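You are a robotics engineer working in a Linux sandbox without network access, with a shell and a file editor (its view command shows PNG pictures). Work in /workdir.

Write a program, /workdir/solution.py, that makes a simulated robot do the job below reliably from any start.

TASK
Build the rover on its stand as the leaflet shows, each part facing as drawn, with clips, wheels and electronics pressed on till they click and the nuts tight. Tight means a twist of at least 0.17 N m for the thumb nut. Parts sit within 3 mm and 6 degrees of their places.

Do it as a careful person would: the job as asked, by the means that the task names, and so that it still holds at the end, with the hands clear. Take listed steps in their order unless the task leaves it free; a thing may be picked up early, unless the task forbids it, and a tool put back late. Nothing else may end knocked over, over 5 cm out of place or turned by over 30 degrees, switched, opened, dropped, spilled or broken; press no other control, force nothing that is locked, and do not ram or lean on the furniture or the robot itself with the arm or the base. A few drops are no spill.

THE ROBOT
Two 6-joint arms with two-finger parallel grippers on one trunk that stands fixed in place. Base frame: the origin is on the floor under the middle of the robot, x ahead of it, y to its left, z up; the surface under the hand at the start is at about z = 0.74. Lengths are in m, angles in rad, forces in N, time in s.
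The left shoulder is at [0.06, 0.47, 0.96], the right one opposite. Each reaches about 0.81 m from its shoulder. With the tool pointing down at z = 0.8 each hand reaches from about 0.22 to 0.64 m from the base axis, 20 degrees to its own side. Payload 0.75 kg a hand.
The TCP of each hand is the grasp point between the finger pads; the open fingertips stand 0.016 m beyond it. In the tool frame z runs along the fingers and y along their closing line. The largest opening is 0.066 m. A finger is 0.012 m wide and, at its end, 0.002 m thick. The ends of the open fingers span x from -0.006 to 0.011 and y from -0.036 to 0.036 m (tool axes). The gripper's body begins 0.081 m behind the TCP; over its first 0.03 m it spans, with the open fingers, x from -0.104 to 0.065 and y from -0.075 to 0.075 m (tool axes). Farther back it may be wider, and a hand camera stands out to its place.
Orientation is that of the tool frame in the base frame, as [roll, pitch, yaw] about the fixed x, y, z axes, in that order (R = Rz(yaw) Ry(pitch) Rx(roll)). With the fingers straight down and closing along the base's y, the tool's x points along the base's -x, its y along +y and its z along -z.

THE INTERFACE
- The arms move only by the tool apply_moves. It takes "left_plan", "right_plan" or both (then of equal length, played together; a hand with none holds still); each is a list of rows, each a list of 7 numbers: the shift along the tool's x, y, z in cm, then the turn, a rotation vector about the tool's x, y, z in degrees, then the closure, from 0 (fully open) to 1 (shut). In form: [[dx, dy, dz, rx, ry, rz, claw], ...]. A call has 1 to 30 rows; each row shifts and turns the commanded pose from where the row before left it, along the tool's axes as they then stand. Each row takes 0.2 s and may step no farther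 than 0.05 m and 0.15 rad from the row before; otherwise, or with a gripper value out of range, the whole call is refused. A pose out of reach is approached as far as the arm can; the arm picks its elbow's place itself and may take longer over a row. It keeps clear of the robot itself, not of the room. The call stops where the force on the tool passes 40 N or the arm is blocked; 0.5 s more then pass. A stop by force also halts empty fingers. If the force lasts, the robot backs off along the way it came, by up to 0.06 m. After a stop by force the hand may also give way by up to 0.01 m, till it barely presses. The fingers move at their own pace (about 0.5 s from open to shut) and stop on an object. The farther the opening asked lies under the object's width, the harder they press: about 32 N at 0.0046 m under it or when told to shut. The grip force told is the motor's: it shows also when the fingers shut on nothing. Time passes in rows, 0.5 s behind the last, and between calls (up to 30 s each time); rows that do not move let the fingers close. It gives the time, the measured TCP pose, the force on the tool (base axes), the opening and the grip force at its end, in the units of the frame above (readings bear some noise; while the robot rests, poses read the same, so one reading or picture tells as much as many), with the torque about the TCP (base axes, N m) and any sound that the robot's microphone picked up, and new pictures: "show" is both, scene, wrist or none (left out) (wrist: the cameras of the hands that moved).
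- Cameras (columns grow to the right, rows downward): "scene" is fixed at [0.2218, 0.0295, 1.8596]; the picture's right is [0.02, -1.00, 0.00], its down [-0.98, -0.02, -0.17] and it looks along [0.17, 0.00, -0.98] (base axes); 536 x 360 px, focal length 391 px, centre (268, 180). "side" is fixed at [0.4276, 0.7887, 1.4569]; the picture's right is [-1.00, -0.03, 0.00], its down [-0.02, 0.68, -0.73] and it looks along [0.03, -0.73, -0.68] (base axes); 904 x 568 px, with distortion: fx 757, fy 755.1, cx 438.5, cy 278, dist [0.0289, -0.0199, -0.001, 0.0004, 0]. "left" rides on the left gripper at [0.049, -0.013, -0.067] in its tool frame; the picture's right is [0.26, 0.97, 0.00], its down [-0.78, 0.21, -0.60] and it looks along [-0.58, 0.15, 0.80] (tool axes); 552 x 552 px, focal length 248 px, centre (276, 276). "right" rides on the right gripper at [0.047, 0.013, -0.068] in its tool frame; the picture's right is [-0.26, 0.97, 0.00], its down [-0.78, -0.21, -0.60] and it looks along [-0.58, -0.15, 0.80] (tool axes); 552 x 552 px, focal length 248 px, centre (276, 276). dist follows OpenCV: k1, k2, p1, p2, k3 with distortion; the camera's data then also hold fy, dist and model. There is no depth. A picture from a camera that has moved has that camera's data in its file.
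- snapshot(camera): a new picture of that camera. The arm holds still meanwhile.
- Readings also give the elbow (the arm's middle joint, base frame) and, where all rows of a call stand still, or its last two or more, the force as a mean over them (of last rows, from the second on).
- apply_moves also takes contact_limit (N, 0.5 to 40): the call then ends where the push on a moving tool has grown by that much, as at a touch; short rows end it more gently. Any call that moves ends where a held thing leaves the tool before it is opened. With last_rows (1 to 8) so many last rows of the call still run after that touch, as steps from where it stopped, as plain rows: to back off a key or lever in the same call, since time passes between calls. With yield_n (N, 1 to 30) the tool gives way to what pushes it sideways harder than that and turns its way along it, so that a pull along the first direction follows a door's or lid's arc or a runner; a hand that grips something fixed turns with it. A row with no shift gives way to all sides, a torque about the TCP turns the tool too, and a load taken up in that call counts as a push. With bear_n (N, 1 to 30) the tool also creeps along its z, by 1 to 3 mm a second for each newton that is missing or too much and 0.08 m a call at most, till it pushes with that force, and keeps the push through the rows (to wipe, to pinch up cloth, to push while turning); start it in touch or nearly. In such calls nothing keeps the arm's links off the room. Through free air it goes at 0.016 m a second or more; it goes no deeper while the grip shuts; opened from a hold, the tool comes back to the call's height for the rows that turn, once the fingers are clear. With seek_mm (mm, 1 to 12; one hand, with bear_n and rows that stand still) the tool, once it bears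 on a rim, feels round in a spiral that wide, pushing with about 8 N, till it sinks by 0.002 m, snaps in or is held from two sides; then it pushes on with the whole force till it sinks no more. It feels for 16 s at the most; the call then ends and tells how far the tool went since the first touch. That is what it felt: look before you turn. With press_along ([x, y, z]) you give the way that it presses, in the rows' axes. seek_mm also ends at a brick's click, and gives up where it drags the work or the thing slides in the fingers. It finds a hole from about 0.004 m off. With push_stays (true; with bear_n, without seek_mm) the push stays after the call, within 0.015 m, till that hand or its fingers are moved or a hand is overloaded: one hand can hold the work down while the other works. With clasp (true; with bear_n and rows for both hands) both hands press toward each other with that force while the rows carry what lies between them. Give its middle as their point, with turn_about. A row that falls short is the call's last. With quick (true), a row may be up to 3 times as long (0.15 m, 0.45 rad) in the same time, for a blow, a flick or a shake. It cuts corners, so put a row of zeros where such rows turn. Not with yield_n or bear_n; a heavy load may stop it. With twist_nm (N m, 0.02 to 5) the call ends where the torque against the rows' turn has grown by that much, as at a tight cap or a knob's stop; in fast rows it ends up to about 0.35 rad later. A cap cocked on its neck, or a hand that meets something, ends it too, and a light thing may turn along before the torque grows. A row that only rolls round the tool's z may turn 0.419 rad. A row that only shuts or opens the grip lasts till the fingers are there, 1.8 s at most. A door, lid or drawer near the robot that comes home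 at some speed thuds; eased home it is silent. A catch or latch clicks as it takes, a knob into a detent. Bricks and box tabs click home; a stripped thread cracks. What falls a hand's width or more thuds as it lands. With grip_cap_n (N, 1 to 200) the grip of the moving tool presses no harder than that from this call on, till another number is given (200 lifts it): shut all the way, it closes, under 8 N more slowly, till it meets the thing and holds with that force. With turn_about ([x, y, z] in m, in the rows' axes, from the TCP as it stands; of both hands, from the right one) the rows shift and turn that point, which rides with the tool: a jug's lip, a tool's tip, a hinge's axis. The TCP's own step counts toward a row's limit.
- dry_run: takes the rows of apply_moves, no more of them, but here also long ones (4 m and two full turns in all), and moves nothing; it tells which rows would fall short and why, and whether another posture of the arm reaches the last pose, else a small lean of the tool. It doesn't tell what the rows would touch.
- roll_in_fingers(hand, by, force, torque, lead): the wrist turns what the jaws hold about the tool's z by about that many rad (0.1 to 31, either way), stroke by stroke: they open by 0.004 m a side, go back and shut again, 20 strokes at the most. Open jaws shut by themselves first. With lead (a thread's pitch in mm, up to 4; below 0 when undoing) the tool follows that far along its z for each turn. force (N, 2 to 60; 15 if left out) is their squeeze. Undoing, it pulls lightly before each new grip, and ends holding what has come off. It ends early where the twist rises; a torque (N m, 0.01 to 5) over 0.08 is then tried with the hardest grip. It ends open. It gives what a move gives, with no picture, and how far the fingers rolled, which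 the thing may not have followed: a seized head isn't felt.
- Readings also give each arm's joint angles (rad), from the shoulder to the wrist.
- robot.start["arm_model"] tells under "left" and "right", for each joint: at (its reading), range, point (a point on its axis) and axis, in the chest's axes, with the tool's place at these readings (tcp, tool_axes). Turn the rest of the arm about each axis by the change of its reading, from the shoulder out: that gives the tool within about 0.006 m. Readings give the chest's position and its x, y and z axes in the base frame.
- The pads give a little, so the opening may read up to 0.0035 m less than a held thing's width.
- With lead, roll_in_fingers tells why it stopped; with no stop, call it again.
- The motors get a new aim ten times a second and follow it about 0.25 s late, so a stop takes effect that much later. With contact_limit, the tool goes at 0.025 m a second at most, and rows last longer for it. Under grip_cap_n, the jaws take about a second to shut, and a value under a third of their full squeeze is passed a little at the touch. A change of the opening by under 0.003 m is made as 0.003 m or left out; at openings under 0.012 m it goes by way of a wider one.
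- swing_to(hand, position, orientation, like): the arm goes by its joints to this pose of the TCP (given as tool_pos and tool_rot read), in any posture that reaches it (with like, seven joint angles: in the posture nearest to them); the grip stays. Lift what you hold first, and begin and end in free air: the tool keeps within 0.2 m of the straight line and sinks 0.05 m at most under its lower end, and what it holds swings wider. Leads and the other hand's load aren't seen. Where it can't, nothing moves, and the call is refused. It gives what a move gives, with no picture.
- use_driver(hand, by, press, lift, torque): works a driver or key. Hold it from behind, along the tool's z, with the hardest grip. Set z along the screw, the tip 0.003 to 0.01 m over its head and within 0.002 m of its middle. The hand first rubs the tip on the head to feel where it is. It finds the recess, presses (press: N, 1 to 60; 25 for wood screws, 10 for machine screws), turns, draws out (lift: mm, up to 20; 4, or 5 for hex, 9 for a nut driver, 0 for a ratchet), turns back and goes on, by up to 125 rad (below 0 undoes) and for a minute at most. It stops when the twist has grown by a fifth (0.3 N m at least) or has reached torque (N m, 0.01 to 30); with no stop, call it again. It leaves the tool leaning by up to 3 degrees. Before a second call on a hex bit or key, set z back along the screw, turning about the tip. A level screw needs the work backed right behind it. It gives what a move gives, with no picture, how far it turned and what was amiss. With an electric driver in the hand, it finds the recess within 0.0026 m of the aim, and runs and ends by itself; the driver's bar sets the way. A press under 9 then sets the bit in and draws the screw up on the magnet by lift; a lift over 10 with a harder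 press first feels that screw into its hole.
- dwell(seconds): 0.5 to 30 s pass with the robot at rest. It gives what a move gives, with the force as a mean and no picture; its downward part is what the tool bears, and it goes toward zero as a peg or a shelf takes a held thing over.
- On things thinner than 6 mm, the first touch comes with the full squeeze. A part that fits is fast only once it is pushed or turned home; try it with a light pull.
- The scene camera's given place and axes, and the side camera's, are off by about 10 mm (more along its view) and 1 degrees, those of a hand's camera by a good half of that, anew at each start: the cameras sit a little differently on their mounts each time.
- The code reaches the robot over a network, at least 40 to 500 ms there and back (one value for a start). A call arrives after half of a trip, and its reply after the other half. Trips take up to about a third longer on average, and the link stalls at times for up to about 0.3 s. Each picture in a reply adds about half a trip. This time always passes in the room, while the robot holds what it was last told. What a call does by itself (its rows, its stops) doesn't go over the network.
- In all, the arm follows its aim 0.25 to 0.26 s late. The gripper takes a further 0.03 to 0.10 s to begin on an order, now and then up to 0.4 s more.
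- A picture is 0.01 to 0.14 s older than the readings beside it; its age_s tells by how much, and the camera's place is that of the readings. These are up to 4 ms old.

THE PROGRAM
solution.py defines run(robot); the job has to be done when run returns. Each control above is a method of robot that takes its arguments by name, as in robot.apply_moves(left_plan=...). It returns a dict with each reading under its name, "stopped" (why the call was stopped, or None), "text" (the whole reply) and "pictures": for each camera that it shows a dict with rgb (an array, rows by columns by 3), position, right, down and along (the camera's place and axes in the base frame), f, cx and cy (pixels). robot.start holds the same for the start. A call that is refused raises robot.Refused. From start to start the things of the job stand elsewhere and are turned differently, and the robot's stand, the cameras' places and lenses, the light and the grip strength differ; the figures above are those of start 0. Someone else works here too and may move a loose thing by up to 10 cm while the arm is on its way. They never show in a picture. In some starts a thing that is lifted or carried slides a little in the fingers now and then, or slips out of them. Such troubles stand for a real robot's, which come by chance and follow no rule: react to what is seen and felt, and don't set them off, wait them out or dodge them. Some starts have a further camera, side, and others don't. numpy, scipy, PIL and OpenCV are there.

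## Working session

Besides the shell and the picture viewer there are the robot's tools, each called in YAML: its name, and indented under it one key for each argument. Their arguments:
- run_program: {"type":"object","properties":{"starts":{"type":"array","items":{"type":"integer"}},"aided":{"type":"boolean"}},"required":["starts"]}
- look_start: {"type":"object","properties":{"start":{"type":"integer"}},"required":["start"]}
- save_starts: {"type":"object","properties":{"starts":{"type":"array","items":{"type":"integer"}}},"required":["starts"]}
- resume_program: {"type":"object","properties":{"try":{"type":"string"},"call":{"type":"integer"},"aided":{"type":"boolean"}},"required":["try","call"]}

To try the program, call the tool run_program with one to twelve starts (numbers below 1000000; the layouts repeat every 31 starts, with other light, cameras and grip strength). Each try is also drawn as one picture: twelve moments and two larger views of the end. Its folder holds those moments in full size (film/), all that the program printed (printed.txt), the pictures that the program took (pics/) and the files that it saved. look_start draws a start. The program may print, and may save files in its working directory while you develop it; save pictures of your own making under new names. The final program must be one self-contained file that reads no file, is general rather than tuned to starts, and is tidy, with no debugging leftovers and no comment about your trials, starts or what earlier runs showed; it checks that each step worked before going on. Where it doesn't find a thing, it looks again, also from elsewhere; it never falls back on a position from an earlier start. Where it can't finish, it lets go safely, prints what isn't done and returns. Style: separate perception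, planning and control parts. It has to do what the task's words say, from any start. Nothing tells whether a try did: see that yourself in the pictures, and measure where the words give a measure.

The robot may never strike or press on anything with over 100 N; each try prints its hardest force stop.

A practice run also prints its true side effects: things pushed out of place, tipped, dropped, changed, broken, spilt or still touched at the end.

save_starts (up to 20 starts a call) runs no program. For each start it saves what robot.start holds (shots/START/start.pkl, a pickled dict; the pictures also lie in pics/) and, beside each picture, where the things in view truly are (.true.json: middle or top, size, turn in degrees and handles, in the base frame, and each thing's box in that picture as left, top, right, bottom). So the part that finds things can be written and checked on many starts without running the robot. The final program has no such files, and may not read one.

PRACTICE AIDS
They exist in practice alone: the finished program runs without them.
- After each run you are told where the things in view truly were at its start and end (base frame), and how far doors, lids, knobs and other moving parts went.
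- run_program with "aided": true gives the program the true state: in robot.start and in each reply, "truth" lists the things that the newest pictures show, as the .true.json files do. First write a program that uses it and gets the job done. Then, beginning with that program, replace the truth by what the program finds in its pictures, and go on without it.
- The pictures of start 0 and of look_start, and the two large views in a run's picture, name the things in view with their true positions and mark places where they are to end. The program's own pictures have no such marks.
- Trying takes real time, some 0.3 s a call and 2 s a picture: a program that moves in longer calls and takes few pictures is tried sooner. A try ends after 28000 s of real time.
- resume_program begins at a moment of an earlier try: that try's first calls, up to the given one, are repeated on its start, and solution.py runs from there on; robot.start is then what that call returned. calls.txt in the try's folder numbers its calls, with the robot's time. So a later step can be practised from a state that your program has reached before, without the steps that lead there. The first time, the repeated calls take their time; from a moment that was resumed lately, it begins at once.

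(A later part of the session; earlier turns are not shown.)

run_program:
  starts: [577,578,580,582,586,587,588,589,590,591,598,601]

```text
start 577: the program ran to its end; ended at 3051 s after 1260 calls; force stops 0; side effects: none; picture: runs/055_start577/film.png
truly, at the start (base frame, m): rover chassis middle [0.529, 0.221, 0.784], turned -96.0 degrees; upper deck middle [0.482, -0.126, 0.768], turned -123.0 degrees; rover battery middle [0.513, 0.474, 0.75], turned -95.0 degrees; rover motor middle [0.29, 0.1, 0.751], turned 32.0 degrees; rover motor middle [0.317, -0.028, 0.751], turned 122.0 degrees; tall spacer middle [0.307, 0.442, 0.761], turned -177.0 degrees; tall spacer middle [0.464, 0.336, 0.761], turned 115.0 degrees; tall spacer middle [0.574, 0.39, 0.769], turned 32.0 degrees; tall spacer middle [0.397, 0.077, 0.761], turned 152.0 degrees; rover wheel middle [0.374, 0.281, 0.776], turned 165.0 degrees; motor clip middle [0.292, 0.177, 0.748], turned 57.0 degrees; rover wheel middle [0.32, -0.311, 0.776], turned 11.0 degrees; motor clip middle [0.438, 0.121, 0.748], turned -105.0 degrees; thumb nut middle [0.637, -0.326, 0.746], turned 29.0 degrees; thumb nut middle [0.325, -0.41, 0.746], turned -48.0 degrees; thumb nut middle [0.541, -0.338, 0.746], turned 4.0 degrees
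truly, at the end (base frame, m): rover chassis middle [0.475, -0.001, 0.804], turned -89.0 degrees; upper deck middle [0.475, 0.0, 0.842], turned -89.0 degrees; rover battery middle [0.437, -0.001, 0.794], turned -89.0 degrees; rover motor middle [0.5, 0.047, 0.795], turned 91.0 degrees; tall spacer middle [0.548, 0.043, 0.805], turned -57.0 degrees; tall spacer middle [0.404, -0.04, 0.805], turned -117.0 degrees; tall spacer middle [0.403, 0.037, 0.805], turned -170.0 degrees; rover wheel middle [0.523, 0.068, 0.795], turned 175.0 degrees; motor clip middle [0.498, -0.039, 0.802], turned 91.0 degrees; rover wheel middle [0.525, -0.068, 0.794], turned 14.0 degrees; motor clip middle [0.497, 0.038, 0.802], turned 91.0 degrees; thumb nut middle [0.548, 0.044, 0.836], turned -22.0 degrees; thumb nut middle [0.404, -0.04, 0.836], turned 116.0 degrees; thumb nut middle [0.403, 0.036, 0.836], turned -152.0 degrees; thumb nut middle [0.549, -0.042, 0.836], turned 22.0 degrees; control board middle [0.52, 0.001, 0.841], turned -89.0 degrees
The rover is built.

start 578: the program ran to its end; ended at 2624 s after 1105 calls; force stops 0; side effects: none; picture: runs/055_start578/film.png
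truly, at the start (base frame, m): rover chassis middle [0.413, 0.266, 0.784], turned -97.0 degrees; upper deck middle [0.494, -0.1, 0.765], turned 163.0 degrees; rover battery middle [0.397, 0.505, 0.75], turned 27.0 degrees; rover motor middle [0.268, 0.139, 0.751], turned -12.0 degrees; rover motor middle [0.252, -0.008, 0.751], turned 144.0 degrees; tall spacer middle [0.236, 0.449, 0.761], turned -106.0 degrees; tall spacer middle [0.527, 0.041, 0.761], turned -171.0 degrees; tall spacer middle [0.572, 0.386, 0.761], turned 38.0 degrees; tall spacer middle [0.468, 0.132, 0.761], turned -139.0 degrees; rover wheel middle [0.26, 0.268, 0.776], turned -167.0 degrees; motor clip middle [0.337, 0.07, 0.748], turned 8.0 degrees; rover wheel middle [0.262, -0.288, 0.776], turned 2.0 degrees; motor clip middle [0.546, 0.109, 0.748], turned 15.0 degrees; thumb nut middle [0.602, -0.21, 0.746], turned 92.0 degrees; thumb nut middle [0.332, -0.285, 0.746], turned -47.0 degrees; thumb nut middle [0.378, -0.436, 0.746], turned 63.0 degrees
truly, at the end (base frame, m): rover chassis middle [0.425, 0.05, 0.804], turned -90.0 degrees; upper deck middle [0.425, 0.051, 0.842], turned -90.0 degrees; rover battery middle [0.388, 0.051, 0.794], turned -90.0 degrees; rover motor middle [0.451, 0.098, 0.795], turned 91.0 degrees; rover motor middle [0.451, 0.003, 0.795], turned 90.0 degrees; tall spacer middle [0.353, 0.088, 0.805], turned -150.0 degrees; tall spacer middle [0.498, 0.007, 0.805], turned 106.0 degrees; tall spacer middle [0.354, 0.012, 0.805], turned 55.0 degrees; tall spacer middle [0.498, 0.093, 0.805], turned 17.0 degrees; rover wheel middle [0.475, 0.118, 0.795], turned 174.0 degrees; motor clip middle [0.448, 0.011, 0.802], turned 91.0 degrees; rover wheel middle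 [0.475, -0.017, 0.794], turned 8.0 degrees; motor clip middle [0.447, 0.089, 0.802], turned 90.0 degrees; thumb nut middle [0.498, 0.093, 0.836], turned 46.0 degrees; thumb nut middle [0.354, 0.012, 0.836], turned 153.0 degrees; thumb nut middle [0.499, 0.007, 0.836], turned -89.0 degrees
The rover is built.

start 580: the program ran to its end; ended at 2602 s after 1069 calls; force stops 0; side effects: none; picture: runs/055_start580/film.png
truly, at the start (base frame, m): rover chassis middle [0.5, 0.122, 0.784], turned -92.0 degrees; upper deck middle [0.479, -0.251, 0.768], turned -177.0 degrees; rover battery middle [0.338, 0.205, 0.75], turned 78.0 degrees; rover motor middle [0.248, -0.016, 0.751], turned 20.0 degrees; rover motor middle [0.248, -0.093, 0.751], turned 147.0 degrees; tall spacer middle [0.354, 0.038, 0.761], turned 118.0 degrees; tall spacer middle [0.223, 0.245, 0.761], turned -6.0 degrees; tall spacer middle [0.513, 0.337, 0.761], turned 180.0 degrees; tall spacer middle [0.288, 0.245, 0.761], turned 103.0 degrees; rover wheel middle [0.327, 0.299, 0.776], turned 159.0 degrees; motor clip middle [0.524, -0.11, 0.748], turned -93.0 degrees; rover wheel middle [0.246, -0.312, 0.776], turned -25.0 degrees; motor clip middle [0.27, -0.232, 0.748], turned 147.0 degrees; thumb nut middle [0.563, -0.176, 0.746], turned 86.0 degrees; thumb nut middle [0.649, -0.295, 0.746], turned -33.0 degrees; thumb nut middle [0.581, -0.425, 0.746], turned 157.0 degrees
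truly, at the end (base frame, m): rover chassis middle [0.425, -0.05, 0.804], turned -90.0 degrees; upper deck middle [0.425, -0.05, 0.842], turned -90.0 degrees; rover battery middle [0.388, -0.05, 0.794], turned -90.0 degrees; rover motor middle [0.452, -0.003, 0.795], turned 90.0 degrees; rover motor middle [0.451, -0.098, 0.795], turned 89.0 degrees; tall spacer middle [0.499, -0.093, 0.805], turned 99.0 degrees; tall spacer middle [0.353, -0.088, 0.805], turned 171.0 degrees; tall spacer middle [0.499, -0.007, 0.805], turned -37.0 degrees; tall spacer middle [0.354, -0.012, 0.805], turned -60.0 degrees; rover wheel middle [0.475, 0.018, 0.795], turned 175.0 degrees; motor clip middle [0.448, -0.012, 0.802], turned 90.0 degrees; rover wheel middle [0.474, -0.119, 0.794], turned 5.0 degrees; motor clip middle [0.447, -0.089, 0.802], turned 89.0 degrees; thumb nut middle [0.499, -0.008, 0.836], turned 72.0 degrees; thumb nut middle [0.354, -0.012, 0.836], turned -138.0 degrees; thumb nut middle [0.353, -0.088, 0.836], turned 162.0 degrees
The rover is built.

start 582: the program ran to its end; ended at 3730 s after 1640 calls; force stops 0; side effects: none; picture: runs/055_start582/film.png
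truly, at the start (base frame, m): rover chassis middle [0.517, 0.25, 0.784], turned -94.0 degrees; upper deck middle [0.566, -0.063, 0.768], turned -101.0 degrees; rover battery middle [0.489, 0.595, 0.75], turned 26.0 degrees; rover motor middle [0.342, 0.154, 0.751], turned 9.0 degrees; rover motor middle [0.366, 0.007, 0.751], turned -164.0 degrees; tall spacer middle [0.579, 0.357, 0.761], turned 119.0 degrees; tall spacer middle [0.318, 0.312, 0.761], turned -142.0 degrees; tall spacer middle [0.664, 0.303, 0.761], turned -118.0 degrees; tall spacer middle [0.662, 0.145, 0.761], turned 41.0 degrees; rover wheel middle [0.406, 0.367, 0.776], turned 178.0 degrees; motor clip middle [0.422, -0.156, 0.748], turned 114.0 degrees; rover wheel middle [0.341, -0.231, 0.776], turned -16.0 degrees; motor clip middle [0.316, 0.245, 0.748], turned -101.0 degrees; thumb nut middle [0.419, 0.082, 0.746], turned 145.0 degrees; thumb nut middle [0.479, -0.366, 0.746], turned 144.0 degrees; thumb nut middle [0.561, -0.266, 0.746], turned -160.0 degrees
truly, at the end (base frame, m): rover chassis middle [0.525, 0.1, 0.804], turned -90.0 degrees; upper deck middle [0.525, 0.1, 0.842], turned -90.0 degrees; rover battery middle [0.487, 0.1, 0.794], turned 90.0 degrees; rover motor middle [0.551, 0.148, 0.795], turned 90.0 degrees; rover motor middle [0.55, 0.052, 0.795], turned 90.0 degrees; tall spacer middle [0.599, 0.143, 0.805], turned -172.0 degrees; tall spacer middle [0.453, 0.138, 0.805], turned -159.0 degrees; tall spacer middle [0.454, 0.062, 0.805], turned -156.0 degrees; tall spacer middle [0.599, 0.057, 0.805], turned -36.0 degrees; rover wheel middle [0.574, 0.168, 0.795], turned 176.0 degrees; motor clip middle [0.547, 0.061, 0.802], turned 91.0 degrees; rover wheel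 middle [0.574, 0.032, 0.794], turned 112.0 degrees; motor clip middle [0.548, 0.139, 0.802], turned 90.0 degrees; thumb nut middle [0.598, 0.057, 0.836], turned 35.0 degrees; thumb nut middle [0.453, 0.062, 0.836], turned -11.0 degrees; thumb nut middle [0.454, 0.138, 0.836], turned 125.0 degrees
The rover is built.

start 586: the program ran to its end; ended at 2980 s after 1283 calls; force stops 0; side effects: none; picture: runs/055_start586/film.png
truly, at the start (base frame, m): rover chassis middle [0.51, 0.2, 0.784], turned -87.0 degrees; upper deck middle [0.706, -0.313, 0.765], turned -67.0 degrees; rover battery middle [0.361, 0.171, 0.75], turned 152.0 degrees; rover motor middle [0.326, 0.104, 0.751], turned 21.0 degrees; rover motor middle [0.337, -0.108, 0.751], turned 145.0 degrees; tall spacer middle [0.598, 0.055, 0.761], turned 28.0 degrees; tall spacer middle [0.368, 0.228, 0.761], turned -118.0 degrees; tall spacer middle [0.603, 0.121, 0.761], turned 105.0 degrees; tall spacer middle [0.488, 0.071, 0.761], turned 64.0 degrees; rover wheel middle [0.347, 0.385, 0.776], turned 169.0 degrees; motor clip middle [0.311, 0.295, 0.748], turned -170.0 degrees; rover wheel middle [0.362, -0.381, 0.776], turned -32.0 degrees; motor clip middle [0.356, 0.021, 0.748], turned 165.0 degrees; thumb nut middle [0.404, 0.082, 0.746], turned 107.0 degrees; thumb nut middle [0.271, -0.344, 0.746], turned 139.0 degrees; thumb nut middle [0.565, -0.294, 0.746], turned -3.0 degrees
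truly, at the end (base frame, m): rover chassis middle [0.475, 0.0, 0.804], turned -91.0 degrees; upper deck middle [0.475, 0.001, 0.842], turned -90.0 degrees; rover battery middle [0.437, 0.001, 0.794], turned -91.0 degrees; rover motor middle [0.501, 0.047, 0.795], turned 89.0 degrees; rover motor middle [0.5, -0.048, 0.795], turned 89.0 degrees; tall spacer middle [0.549, 0.042, 0.805], turned -8.0 degrees; tall spacer middle [0.404, 0.04, 0.805], turned 72.0 degrees; tall spacer middle [0.403, -0.037, 0.805], turned 44.0 degrees; tall spacer middle [0.548, -0.044, 0.805], turned 2.0 degrees; rover wheel middle [0.525, 0.067, 0.795], turned 173.0 degrees; motor clip middle [0.497, -0.039, 0.802], turned 89.0 degrees; rover wheel middle [0.523, -0.068, 0.795], turned 3.0 degrees; motor clip middle [0.498, 0.039, 0.802], turned 89.0 degrees; thumb nut middle [0.549, 0.042, 0.836], turned 91.0 degrees; thumb nut middle [0.548, -0.044, 0.836], turned -46.0 degrees; thumb nut middle [0.403, -0.037, 0.836], turned -164.0 degrees
The rover is built.

start 587: the program ran to its end; ended at 2867 s after 1268 calls; force stops 0; side effects: none; picture: runs/055_start587/film.png
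truly, at the start (base frame, m): rover chassis middle [0.489, 0.162, 0.784], turned -67.0 degrees; upper deck middle [0.569, -0.401, 0.756], turned -125.0 degrees; rover battery middle [0.339, 0.199, 0.75], turned 5.0 degrees; rover motor middle [0.377, 0.016, 0.751], turned 41.0 degrees; rover motor middle [0.325, -0.096, 0.751], turned 149.0 degrees; tall spacer middle [0.307, 0.435, 0.761], turned 124.0 degrees; tall spacer middle [0.389, 0.399, 0.761], turned -7.0 degrees; tall spacer middle [0.458, 0.429, 0.761], turned -144.0 degrees; tall spacer middle [0.589, 0.3, 0.761], turned 136.0 degrees; rover wheel middle [0.319, 0.278, 0.776], turned -157.0 degrees; motor clip middle [0.318, 0.135, 0.748], turned 161.0 degrees; rover wheel middle [0.329, -0.341, 0.776], turned -26.0 degrees; motor clip middle [0.593, -0.024, 0.748], turned 91.0 degrees; thumb nut middle [0.567, -0.106, 0.746], turned -164.0 degrees; thumb nut middle [0.345, -0.168, 0.746], turned 4.0 degrees; thumb nut middle [0.431, -0.497, 0.746], turned 132.0 degrees
truly, at the end (base frame, m): rover chassis middle [0.475, 0.0, 0.804], turned -91.0 degrees; upper deck middle [0.475, 0.001, 0.842], turned -91.0 degrees; rover motor middle [0.502, 0.047, 0.795], turned 90.0 degrees; rover motor middle [0.5, -0.048, 0.795], turned 89.0 degrees; tall spacer middle [0.403, -0.037, 0.805], turned 113.0 degrees; tall spacer middle [0.404, 0.039, 0.805], turned 21.0 degrees; tall spacer middle [0.548, -0.044, 0.805], turned 162.0 degrees; rover wheel middle [0.525, 0.068, 0.795], turned 175.0 degrees; rover wheel middle [0.523, -0.069, 0.795], turned 179.0 degrees; motor clip middle [0.497, -0.039, 0.802], turned 88.0 degrees; thumb nut middle [0.549, 0.042, 0.836], turned 43.0 degrees; thumb nut middle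 [0.404, 0.039, 0.836], turned 145.0 degrees; thumb nut middle [0.548, -0.044, 0.836], turned -23.0 degrees; thumb nut middle [0.403, -0.037, 0.836], turned 40.0 degrees; control board middle [0.519, 0.0, 0.841], turned -91.0 degrees; signal beacon middle [0.437, 0.001, 0.849], turned 169.0 degrees
Trouble: the arm was stopped on its way
The rover is built.

start 588: the program ran to its end; ended at 875 s after 317 calls; force stops 0; side effects: none; picture: runs/055_start588/film.png
truly, at the start (base frame, m): rover chassis middle [0.499, 0.317, 0.784], turned -82.0 degrees; upper deck middle [0.577, -0.069, 0.768], turned -168.0 degrees; rover battery middle [0.434, 0.591, 0.75], turned 32.0 degrees; rover motor middle [0.387, 0.188, 0.751], turned 2.0 degrees; rover motor middle [0.288, 0.037, 0.751], turned 163.0 degrees; tall spacer middle [0.299, 0.343, 0.761], turned 76.0 degrees; tall spacer middle [0.351, 0.397, 0.761], turned 95.0 degrees; tall spacer middle [0.666, 0.385, 0.761], turned 6.0 degrees; tall spacer middle [0.551, 0.196, 0.761], turned -153.0 degrees; rover wheel middle [0.301, 0.474, 0.776], turned -176.0 degrees; motor clip middle [0.619, 0.062, 0.748], turned -175.0 degrees; rover wheel middle [0.326, -0.227, 0.776], turned -31.0 degrees; motor clip middle [0.362, 0.071, 0.748], turned -4.0 degrees; thumb nut middle [0.656, -0.274, 0.746], turned 100.0 degrees; thumb nut middle [0.355, -0.296, 0.746], turned 41.0 degrees; thumb nut middle [0.469, -0.11, 0.746], turned -82.0 degrees
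truly, at the end (base frame, m): rover chassis middle [0.475, 0.1, 0.804], turned -91.0 degrees; upper deck middle [0.336, 0.263, 0.756], turned 120.0 degrees; rover battery middle [0.438, 0.1, 0.794], turned 89.0 degrees; rover motor middle [0.501, 0.147, 0.795], turned 103.0 degrees; rover motor middle [0.501, 0.052, 0.795], turned 102.0 degrees; tall spacer middle [0.299, 0.343, 0.761], turned 76.0 degrees; tall spacer middle [0.351, 0.397, 0.761], turned 95.0 degrees; tall spacer middle [0.666, 0.385, 0.761], turned 6.0 degrees; tall spacer middle [0.416, 0.369, 0.761], turned 71.0 degrees; rover wheel middle [0.301, 0.474, 0.776], turned -176.0 degrees; motor clip middle [0.63, 0.056, 0.748], turned -178.0 degrees; rover wheel middle [0.326, -0.227, 0.776], turned -31.0 degrees; motor clip middle [0.498, 0.139, 0.802], turned 91.0 degrees; thumb nut middle [0.656, -0.274, 0.746], turned 100.0 degrees; thumb nut middle [0.355, -0.296, 0.746], turned 41.0 degrees; thumb nut middle [0.469, -0.11, 0.746], turned -82.0 degrees
Trouble: the open fingers meet something
Trouble: the open fingers meet something
Trouble: the open fingers meet something
Trouble: the open fingers meet something
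Trouble: no clip could be brought to its seat
Trouble: no clip could be brought to its seat
Trouble: no clip could be brought to its seat
Trouble: no clip could be brought to its seat
Trouble: no clip could be brought to its seat
Trouble: no clip could be brought to its seat
Trouble: no clip could be brought to its seat
Trouble: no clip could be brought to its seat
Trouble: no clip could be brought to its seat
Not done: clip, wheel, wheel, spacer, spacer, spacer, spacer, upper deck, thumb nut, thumb nut, thumb nut, thumb nut, board, beacon, sensor

start 589: the program ran to its end; ended at 3268 s after 1491 calls; force stops 0; side effects: none; picture: runs/055_start589/film.png
truly, at the start (base frame, m): rover chassis middle [0.584, 0.314, 0.784], turned -96.0 degrees; upper deck middle [0.668, -0.33, 0.765], turned 2.0 degrees; rover battery middle [0.585, 0.181, 0.75], turned -88.0 degrees; rover motor middle [0.372, 0.109, 0.751], turned 47.0 degrees; rover motor middle [0.399, 0.015, 0.751], turned -163.0 degrees; tall spacer middle [0.636, 0.149, 0.761], turned 151.0 degrees; tall spacer middle [0.539, 0.22, 0.761], turned -65.0 degrees; tall spacer middle [0.405, 0.345, 0.761], turned -101.0 degrees; tall spacer middle [0.38, 0.204, 0.761], turned -132.0 degrees; rover wheel middle [0.33, 0.387, 0.776], turned -177.0 degrees; motor clip middle [0.32, 0.008, 0.748], turned 66.0 degrees; rover wheel middle [0.398, -0.272, 0.776], turned -12.0 degrees; motor clip middle [0.49, 0.208, 0.748], turned 84.0 degrees; thumb nut middle [0.653, 0.106, 0.746], turned 108.0 degrees; thumb nut middle [0.563, -0.291, 0.746], turned 57.0 degrees; thumb nut middle [0.485, -0.33, 0.746], turned -10.0 degrees
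truly, at the end (base frame, m): rover chassis middle [0.525, 0.1, 0.804], turned -90.0 degrees; upper deck middle [0.525, 0.1, 0.842], turned -90.0 degrees; rover battery middle [0.487, 0.1, 0.794], turned -90.0 degrees; rover motor middle [0.551, 0.148, 0.795], turned 90.0 degrees; rover motor middle [0.551, 0.052, 0.795], turned 90.0 degrees; tall spacer middle [0.599, 0.057, 0.805], turned 151.0 degrees; tall spacer middle [0.453, 0.138, 0.805], turned 113.0 degrees; tall spacer middle [0.599, 0.143, 0.805], turned 35.0 degrees; tall spacer middle [0.454, 0.062, 0.805], turned 8.0 degrees; rover wheel middle [0.575, 0.168, 0.795], turned 176.0 degrees; motor clip middle [0.547, 0.061, 0.802], turned 91.0 degrees; rover wheel middle [0.575, 0.032, 0.794], turned 3.0 degrees; motor clip middle [0.548, 0.139, 0.802], turned 90.0 degrees; thumb nut middle [0.598, 0.056, 0.836], turned 162.0 degrees; thumb nut middle [0.599, 0.142, 0.836], turned 91.0 degrees; thumb nut middle [0.453, 0.062, 0.836], turned -15.0 degrees
Trouble: the thumb nut is not where it was
The rover is built.

start 590: the program ran to its end; ended at 3525 s after 1631 calls; force stops 0; side effects: none; picture: runs/055_start590/film.png
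truly, at the start (base frame, m): rover chassis middle [0.559, 0.073, 0.784], turned -98.0 degrees; upper deck middle [0.684, -0.526, 0.756], turned 142.0 degrees; rover battery middle [0.605, 0.354, 0.75], turned 94.0 degrees; rover motor middle [0.404, 0.017, 0.751], turned 8.0 degrees; rover motor middle [0.433, -0.149, 0.751], turned 179.0 degrees; tall spacer middle [0.63, -0.116, 0.761], turned -67.0 degrees; tall spacer middle [0.364, 0.31, 0.761], turned 31.0 degrees; tall spacer middle [0.373, 0.094, 0.761], turned -39.0 degrees; tall spacer middle [0.312, 0.235, 0.761], turned 103.0 degrees; rover wheel middle [0.423, 0.248, 0.776], turned 148.0 degrees; motor clip middle [0.457, -0.217, 0.748], turned 123.0 degrees; rover wheel middle [0.363, -0.46, 0.776], turned -7.0 degrees; motor clip middle [0.388, 0.184, 0.748], turned -173.0 degrees; thumb nut middle [0.439, -0.509, 0.746], turned -92.0 degrees; thumb nut middle [0.41, -0.269, 0.746], turned 166.0 degrees; thumb nut middle [0.537, -0.557, 0.746], turned -92.0 degrees
truly, at the end (base frame, m): rover chassis middle [0.525, -0.1, 0.804], turned -91.0 degrees; upper deck middle [0.524, -0.1, 0.842], turned -90.0 degrees; rover battery middle [0.488, -0.099, 0.794], turned 90.0 degrees; rover motor middle [0.551, -0.052, 0.795], turned 89.0 degrees; rover motor middle [0.551, -0.148, 0.795], turned 89.0 degrees; tall spacer middle [0.598, -0.143, 0.805], turned -64.0 degrees; tall spacer middle [0.453, -0.061, 0.805], turned -159.0 degrees; tall spacer middle [0.599, -0.057, 0.805], turned 18.0 degrees; tall spacer middle [0.453, -0.137, 0.805], turned -68.0 degrees; rover wheel middle [0.574, -0.168, 0.795], turned -161.0 degrees; motor clip middle [0.548, -0.061, 0.802], turned 88.0 degrees; rover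 wheel middle [0.575, -0.032, 0.794], turned -3.0 degrees; motor clip middle [0.547, -0.139, 0.802], turned 89.0 degrees; thumb nut middle [0.453, -0.137, 0.836], turned -101.0 degrees; thumb nut middle [0.599, -0.058, 0.836], turned -34.0 degrees; thumb nut middle [0.598, -0.144, 0.836], turned 117.0 degrees
Trouble: the motor is not where it was
The rover is built.

start 591: the program ran to its end; ended at 4047 s after 1679 calls; force stops 0; side effects: none; picture: runs/055_start591/film.png
truly, at the start (base frame, m): rover chassis middle [0.554, 0.132, 0.784], turned -95.0 degrees; upper deck middle [0.569, -0.22, 0.767], turned -70.0 degrees; rover battery middle [0.39, 0.126, 0.75], turned 81.0 degrees; rover motor middle [0.389, 0.022, 0.751], turned 50.0 degrees; rover motor middle [0.395, -0.213, 0.751], turned 156.0 degrees; tall spacer middle [0.315, 0.201, 0.761], turned 96.0 degrees; tall spacer middle [0.544, 0.219, 0.761], turned 2.0 degrees; tall spacer middle [0.42, -0.045, 0.761], turned 111.0 degrees; tall spacer middle [0.348, 0.249, 0.761], turned 154.0 degrees; rover wheel middle [0.413, 0.257, 0.776], turned 166.0 degrees; motor clip middle [0.514, 0.029, 0.748], turned 176.0 degrees; rover wheel middle [0.408, -0.377, 0.776], turned -28.0 degrees; motor clip middle [0.415, -0.131, 0.748], turned 67.0 degrees; thumb nut middle [0.405, -0.45, 0.746], turned 128.0 degrees; thumb nut middle [0.558, -0.125, 0.746], turned -133.0 degrees; thumb nut middle [0.709, -0.429, 0.746], turned -125.0 degrees
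truly, at the end (base frame, m): rover chassis middle [0.524, -0.05, 0.804], turned -90.0 degrees; upper deck middle [0.524, -0.05, 0.842], turned -89.0 degrees; rover battery middle [0.486, -0.051, 0.794], turned 90.0 degrees; rover motor middle [0.55, -0.002, 0.795], turned 91.0 degrees; tall spacer middle [0.454, -0.089, 0.805], turned -112.0 degrees; tall spacer middle [0.452, -0.013, 0.805], turned -21.0 degrees; tall spacer middle [0.598, -0.092, 0.805], turned -166.0 degrees; tall spacer middle [0.598, -0.007, 0.805], turned -24.0 degrees; rover wheel middle [0.573, 0.018, 0.794], turned 178.0 degrees; motor clip middle [0.546, -0.011, 0.802], turned 90.0 degrees; rover wheel middle [0.574, -0.118, 0.795], turned 2.0 degrees; motor clip middle [0.547, -0.089, 0.802], turned 90.0 degrees; thumb nut middle [0.453, -0.089, 0.836], turned -80.0 degrees; thumb nut middle [0.597, -0.007, 0.836], turned 157.0 degrees; thumb nut middle [0.453, -0.013, 0.836], turned -73.0 degrees; thumb nut middle [0.598, -0.093, 0.836], turned -27.0 degrees
Trouble: the arm was stopped
Trouble: the wheel or its motor's clip has popped out
Trouble: the open fingers meet something
The rover is built.

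start 598: the program ran to its end; ended at 3879 s after 1530 calls; force stops 0; side effects: none; picture: runs/055_start598/film.png
truly, at the start (base frame, m): rover chassis middle [0.591, 0.179, 0.784], turned -83.0 degrees; upper deck middle [0.533, -0.163, 0.768], turned 76.0 degrees; rover battery middle [0.489, 0.439, 0.75], turned 88.0 degrees; rover motor middle [0.406, 0.12, 0.751], turned 27.0 degrees; rover motor middle [0.37, -0.072, 0.751], turned 149.0 degrees; tall spacer middle [0.427, 0.278, 0.761], turned -73.0 degrees; tall spacer middle [0.358, 0.179, 0.761], turned 38.0 degrees; tall spacer middle [0.644, 0.277, 0.761], turned 25.0 degrees; tall spacer middle [0.332, 0.095, 0.761], turned -70.0 degrees; rover wheel middle [0.392, 0.344, 0.776], turned 165.0 degrees; motor clip middle [0.379, 0.029, 0.748], turned -160.0 degrees; rover wheel middle [0.375, -0.346, 0.776], turned -6.0 degrees; motor clip middle [0.386, 0.273, 0.748], turned -175.0 degrees; thumb nut middle [0.317, -0.157, 0.746], turned -111.0 degrees; thumb nut middle [0.753, -0.36, 0.746], turned 126.0 degrees; thumb nut middle [0.638, -0.302, 0.746], turned -61.0 degrees
truly, at the end (base frame, m): rover chassis middle [0.525, 0.0, 0.804], turned -91.0 degrees; upper deck middle [0.525, 0.001, 0.842], turned -91.0 degrees; rover battery middle [0.488, 0.001, 0.794], turned -91.0 degrees; rover motor middle [0.552, 0.047, 0.795], turned 90.0 degrees; rover motor middle [0.55, -0.048, 0.795], turned 89.0 degrees; tall spacer middle [0.599, 0.043, 0.805], turned 75.0 degrees; tall spacer middle [0.452, -0.037, 0.805], turned -129.0 degrees; tall spacer middle [0.454, 0.039, 0.805], turned -12.0 degrees; tall spacer middle [0.598, -0.044, 0.805], turned -68.0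 degrees; rover wheel middle [0.576, 0.067, 0.795], turned 176.0 degrees; motor clip middle [0.548, 0.039, 0.802], turned 90.0 degrees; rover wheel middle [0.573, -0.068, 0.795], turned 1.0 degrees; motor clip middle [0.547, -0.039, 0.802], turned 89.0 degrees; thumb nut middle [0.599, 0.042, 0.836], turned -164.0 degrees; thumb nut middle [0.598, -0.044, 0.836], turned 129.0 degrees; thumb nut middle [0.454, 0.04, 0.836], turned 116.0 degrees
Trouble: the arm was stopped on its way
The rover is built.

start 601: the program ran to its end; ended at 2987 s after 1218 calls; force stops 0; side effects: none; picture: runs/055_start601/film.png
truly, at the start (base frame, m): rover chassis middle [0.475, 0.268, 0.784], turned -87.0 degrees; upper deck middle [0.642, -0.305, 0.756], turned -79.0 degrees; rover battery middle [0.631, 0.359, 0.75], turned -11.0 degrees; rover motor middle [0.299, 0.028, 0.751], turned 3.0 degrees; rover motor middle [0.304, -0.053, 0.751], turned 162.0 degrees; tall spacer middle [0.367, 0.098, 0.761], turned 48.0 degrees; tall spacer middle [0.411, 0.457, 0.746], turned -125.0 degrees; tall spacer middle [0.343, 0.475, 0.761], turned -43.0 degrees; tall spacer middle [0.361, 0.33, 0.761], turned 162.0 degrees; rover wheel middle [0.288, 0.403, 0.776], turned 173.0 degrees; motor clip middle [0.448, 0.156, 0.748], turned -98.0 degrees; rover wheel middle [0.362, -0.289, 0.776], turned -3.0 degrees; motor clip middle [0.383, 0.01, 0.748], turned -29.0 degrees; thumb nut middle [0.639, -0.183, 0.746], turned -20.0 degrees; thumb nut middle [0.399, -0.108, 0.746], turned -136.0 degrees; thumb nut middle [0.511, -0.453, 0.746], turned -109.0 degrees
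truly, at the end (base frame, m): rover chassis middle [0.475, 0.05, 0.804], turned -91.0 degrees; upper deck middle [0.475, 0.051, 0.842], turned -91.0 degrees; rover battery middle [0.438, 0.051, 0.794], turned 89.0 degrees; rover motor middle [0.502, 0.098, 0.795], turned 89.0 degrees; rover motor middle [0.5, 0.002, 0.795], turned 89.0 degrees; tall spacer middle [0.547, 0.006, 0.805], turned 15.0 degrees; tall spacer middle [0.404, 0.09, 0.805], turned -68.0 degrees; tall spacer middle [0.549, 0.092, 0.805], turned 77.0 degrees; tall spacer middle [0.403, 0.014, 0.805], turned -29.0 degrees; rover wheel middle [0.526, 0.118, 0.795], turned 169.0 degrees; motor clip middle [0.497, 0.011, 0.802], turned 89.0 degrees; rover wheel middle [0.523, -0.018, 0.794], turned 1.0 degrees; motor clip middle [0.498, 0.089, 0.802], turned 89.0 degrees; thumb nut middle [0.404, 0.09, 0.836], turned -32.0 degrees; thumb nut middle [0.549, 0.092, 0.836], turned 156.0 degrees; thumb nut middle [0.548, 0.006, 0.836], turned 93.0 degrees
Trouble: the open fingers meet something
The rover is built.
```

```bash
cd /workdir; cat tmp/lg.sh; ls runs | tail -15; wc -l src/*.py
```

```text
#!/bin/bash
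# lg.sh RUN[:S] [from] [to] : the log without perception chatter
r=${1%%:*}; s='*'; [[ $1 == *:* ]] && s=${1##*:}
f=$(ls -d /workdir/runs/$(printf %03d $((10#$r)))_start$s|head -1)/log.txt
grep -avE "\] (observe|load|opening|examine|found|stand view|fingers|spoked)" $f | awk -v a=${2:-0} -v b=${3:-99999} '{n=substr($1,2)+0; if($1!~/^\[[0-9]/ || (n>=a&&n<=b)) print}' | sed -E 's/ [0-9]+s cpu[0-9]+\]/]/; s/  +/ /g' | cut -c1-220
053_start573
053_start576
054_start560
055_start577
055_start578
055_start580
055_start582
055_start586
055_start587
055_start588
055_start589
055_start590
055_start591
055_start598
055_start601
   215 src/a_geometry.py
   280 src/b_models.py
   119 src/b_zrobot.py
   384 src/c_vision.py
   350 src/d_map.py
   260 src/e_finder.py
   153 src/f_planning.py
   304 src/f_transfer.py
   251 src/g_control.py
   178 src/h_job.py
   428 src/i_handling.py
   274 src/j_build.py
  3196 total
```

```bash
cd /workdir; cat src/j_build.py
```

```text
class Wreck(Exception):
    """The job cannot go on."""


class Builder(Handler):
    """Works through the leaflet."""

    def __init__(self, robot):
        super().__init__(robot)
        self.seats = [seat for step in assembly_steps() for seat in step]
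        self.safe, self.clearings = set(), collections.Counter()
        self.searches, self.prepared, self.retired = 0, False, False

    def host_pose(self, kind):
        """Where a host is, or where it will be."""
        seated = [part for part in self.world.of(kind) if not part.loose()]
        seat = next((seat for seat in self.seats if seat.kind is kind), None)
        return seated[0].T if seated else self.host_pose(seat.host) @ seat.T

    def goals(self, seats):
        return [Stop(self.host_pose(seat.host), seat) for seat in seats]

    def filled(self, seat):
        return any(part.seat is seat and part.fast for part in self.world.parts)

    def open_seats(self, kind):
        return [seat for seat in self.seats if seat.kind is kind and not self.filled(seat)]

    def due(self):
        return next((seat for seat in self.seats if not self.filled(seat)), None)

    def top(self):
        """The rover's uppermost plate so far, or None."""
        return next((part for part in self.world.of(DECK) + self.world.of(CHASSIS) if part.fast), None)

    def holder(self):
        return next((arm for arm in self.arms if arm.held), None)

    def put_aside(self, part, keep_out=(), depth=0):
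        """Moves a part to a free place from which it can later go to its seat; well away from the rover if there is room."""
        goals, stand = self.goals(self.open_seats(part.kind)), self.world.of(STAND)[0]
        for margin in (40, 0):
            shadow = Thing(rover_shadow(True, margin), stand.T)
            _, visits = plan_transfers(self.world, self.arms, part, goals, aside=True, keep_out=[shadow, *keep_out])
            if visits and not visits[1].blockers:
                break
        if not visits:
            self.rescue(part, depth)
            raise Trouble(f"there was no way to put the {part.kind.name} aside")
        if self.make_way(part, visits[:2], keep_out, depth + 1):
            self.take(visits[0], part)
            self.park(visits[1])

    def rescue(self, part, depth=0):
        """Looks closely at a part for which there is no plan; if it is still there, fetches it to a better place."""
        self.search_around(part.middle(), part)
        for found in self.world.of(part.kind):
            if found.loose() and norm(found.middle() - part.middle()) < 10:
                visits = plan_fetch(self.world, self.arms, found)
                if visits and self.make_way(found, visits, (), depth + 1):
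                    self.fetch(visits[0], found)

    def make_way(self, part, visits, keep_out=(), depth=0):
        """True if nothing is in the way of the visits; otherwise it puts one thing aside."""
        blockers = [blocker for visit in visits for blocker in visit.blockers if blocker is not part]
        if blockers and depth > 2:
            raise Trouble("too many things are in the way")
        if blockers:
            self.put_aside(blockers[0], [*keep_out, *(thing for visit in visits for thing in visit.space(part.kind))], depth)
        return not blockers

    def endangered(self, part):
        """Whether a loose part lies where the rover is to be, or where the hands will hardly get at it in its turn."""
        kinds, stand = [seat.kind for seat in self.seats], self.world.of(STAND)[0]
        earlier = self.seats[:kinds.index(part.kind)]
        if not earlier or norm(part.middle() - stand.middle()) > 260:
            return False
        if clearance(part.solid(), Thing(rover_shadow(len(earlier) >= kinds.index(WHEEL)), stand.T)) < 8:
            return True
        fixed = [thing for thing in self.world.obstacles() if thing.part is None or not thing.part.loose()]
        rover = [Part(seat.kind, self.host_pose(seat.host) @ seat.T, seat).solid() for seat in earlier if not self.filled(seat)]
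        return plan_pinch(self.arms, part, fixed + rover)[0] >= plan_pinch(self.arms, part, fixed)[0] + 1.4

    def clear_stand(self):
        """True if no loose part is endangered by the rover; otherwise it puts one aside, with a few tries to spare."""
        for part in self.world.parts:
            if part.loose() and part not in self.safe and self.clearings[part.kind] < KIT[part.kind] + 3:
                if self.endangered(part):
                    self.clearings[part.kind] += 1
                    self.put_aside(part)
                    return False
                self.safe.add(part)
        return True

    def search_rover(self, kind):
        """Looks whether a missing part has fallen into a seat or lies on the rover."""
        top, pictures = self.top(), []
        if kind not in self.missing() or kind not in self.world.astray or top is None:
            return
        for arm, y in itertools.product(self.arms, (-35, 35)):
            outward = unit((top.middle() - arm.chain.shoulder) * [1, 1, 0])
            pictures.append(self.view(arm, apply(top.T, (0, y, 15)), 200, unit(0.3 * outward - EZ), y / 50))
        finder = Finder(self.world, [picture for picture in pictures if picture])
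        finder.tighten()
        for seat in self.open_seats(kind):
            if seat.host is top.kind or seat.kind is NUT and top.kind is DECK:
                self.find_seated(seat, finder.pictures)
        if kind in self.missing():
            finder.find(kind, 1, top.T[2, 3] - TABLE_Z + np.array([0, 10, 21]))

    def search_dropped(self, kind, spot):
        """Looks for a part that has left the fingers over a place."""
        self.world.astray.add(kind)
        if norm((spot - self.world.of(STAND)[0].middle())[:2]) < 140:
            self.search_rover(kind)
        if kind in self.missing():
            self.search_around(spot)

    def find_seated(self, seat, pictures):
        """Enters a part that pictures show in a seat. One that sits there well and needs no more counts as fast."""
        part = Part(seat.kind, self.host_pose(seat.host) @ seat.T, seat)
        quality, part.T, share = self.misfit(part, pictures)
        if quality > 0.33 and share < 2 and not any(other.seat is seat for other in self.world.parts):
            part.levels, part.fast = [part.T], seat.fix == "drop" and quality > 0.42 and share < 0.7
            self.world.parts.append(part)

    def check_footing(self, seat):
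        """Makes sure again of the rover, of what is in a seat and of the motor under a clip's, if they have come into doubt."""
        top = self.top()
        if top and top.absences >= 3 and self.inspect(self.revisit(top), top)[0] < 0.15:
            self.world.parts = [part for part in self.world.parts if not part.seat]
            raise Wreck("the rover has left its stand")
        for motor in self.world.of(MOTOR):
            if seat.kind is CLIP and motor.absences >= 3 and motor.seat.T[0, 3] == seat.T[0, 3]:
                motor.fast = False
                self.confirm(self.revisit(motor), motor, False)
                motor.fast = True
        for part in self.world.of(seat.kind):
            if part.seat is seat and part.absences >= 3:
                arm = self.revisit(part)
                if seat.fix != "screw" or self.inspect(arm, part)[0] < 0.33:
                    self.confirm(arm, part, part.turned > 0)

    def choose(self, seat):
        """The part that is easiest to bring to a seat, and the visits for that. One that sits there amiss comes first."""
        best, goals = (np.inf, [], None), self.goals([seat])
        for part in sorted(self.candidates(seat), key=lambda part: part.middle()[1] * np.sign(seat.T[0, 3])):
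            if best[0] > 2 * Transfers.TRANSFER:
                best = min(best, (*plan_transfers(self.world, self.arms, part, goals), part), key=lambda entry: entry[0])
        if not best[1]:
            for part in self.candidates(seat):
                self.rescue(part)
            raise Trouble(f"no {seat.kind.name} could be brought to its seat")
        return best[2], best[1]

    def candidates(self, seat):
        parts = self.world.of(seat.kind)
        return [part for part in parts if part.seat is seat] or [part for part in parts if part.loose()]

    def put(self, visit):
        if visit.stop.seat:
            self.mount(visit)
        else:
            self.park(visit)

    def go_on_with(self, arm, seat):
        """Finds a new way for a part that is still in a hand."""
        load, due = arm.held, arm.held.kind is seat.kind
        goals = self.goals([seat] if due else self.open_seats(load.kind))
        visits = []
        if not load.absences and not arm.slipped():
            visits = plan_transfers(self.world, self.arms, load, goals, arm, load.refused or not due)[1]
        if visits and not visits[0].blockers:
            self.put(visits[0])
        else:
            self.unload(arm)

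    def advance(self, seat):
        """Makes one transfer toward filling a seat."""
        if self.holder():
            return self.go_on_with(self.holder(), seat)
        self.check_footing(seat)
        self.update_map()
        if not self.candidates(seat):
            self.search_rover(seat.kind)
            self.take_stock([seat.kind])
            if not self.candidates(seat):
                raise Trouble(f"no {seat.kind.name} is to be found")
            return
        for part in self.world.parts:
            if part.seat is seat and seat.fix in ("screw", "squeeze"):
                return self.screw(part) if seat.fix == "screw" else self.fasten(part)
        if self.clear_stand():
            part, visits = self.choose(seat)
            if self.make_way(part, visits):
                if visits[1].stop.seat and part.kind in (CHASSIS, DECK) and part.loose():
                    self.rehearse(visits[1])
                self.take(visits[0], part)
                self.put(visits[1])

    def recover(self):
        """Gets the empty hands clear after a trouble, and looks for a part that has left the fingers."""
        for arm in self.arms:
            if arm.lost:
                arm.relax()
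            if arm.held:
                arm.set_opening(0)
            dropped = arm.held and not arm.gripping() and arm.held.kind
            if dropped:
                arm.held = None
            if arm.held is None and arm.closure == 1:
                arm.set_opening(arm.opening + 10)
                arm.glide(pose(30 * EZ) @ arm.tool())
                arm.set_opening(max(arm.opening, 35))
            if dropped:
                self.search_dropped(dropped, apply(arm.tool(), PAD))

    def persist(self, step, done, patience):
        """Repeats a step till it has done its work, recovering from so many troubles. Returns whether it has."""
        troubled = False
        for _ in range(patience + 20):
            if done() or patience < 0:
                break
            try:
                if troubled:
                    self.recover()
                troubled = False
                step()
            except (Trouble, self.robot.Refused) as trouble:
                print(f"Trouble: {trouble}")
                note("TROUBLE", trouble)  #D
                troubled, patience = True, patience - 1
            if not troubled: checkpoint(self)  #D
        return done()

    def fill(self, seat):
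        """Goes on till a seat and all before it are filled. Returns whether they are."""
        seats = self.seats[:self.seats.index(seat) + 1]
        return self.persist(lambda: self.advance(self.due()), lambda: self.due() not in seats, 8)

    def prepare(self):
        """Calibrates the arms and maps the table. A nut may lie hidden under the deck till that is taken away."""
        if not self.world.sightings:
            self.searches += 1
            self.get_bearings(self.searches % 2 == 0)
        self.take_stock([*KIT, PEG_PLATE, SOCKET_BLOCK], (0, 1))
        self.take_stock(set(KIT) - {NUT}, (2,))
        self.prepared = True

    def retire(self):
        """Lays down what a hand still holds, and takes both hands away from the table."""
        self.recover()
        if self.holder():
            self.unload(self.holder())
        for arm in self.arms:
            self.go(arm, arm.home)
        self.retired = True

    def work(self):
        """Builds the rover as far as it can, and tells what is not done."""
        try:
            if self.persist(self.prepare, lambda: self.prepared, 3):
                all(self.fill(seat) for seat in self.seats)
        except Wreck as wreck:
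            print(f"Giving up: {wreck}")
        self.persist(self.retire, lambda: self.retired, 2)
        undone = [seat.kind.name for seat in self.seats if not self.filled(seat)]
        print("Not done: " + ", ".join(undone) if undone else "The rover is built.")


def run(robot):
    Builder(robot).work()
```

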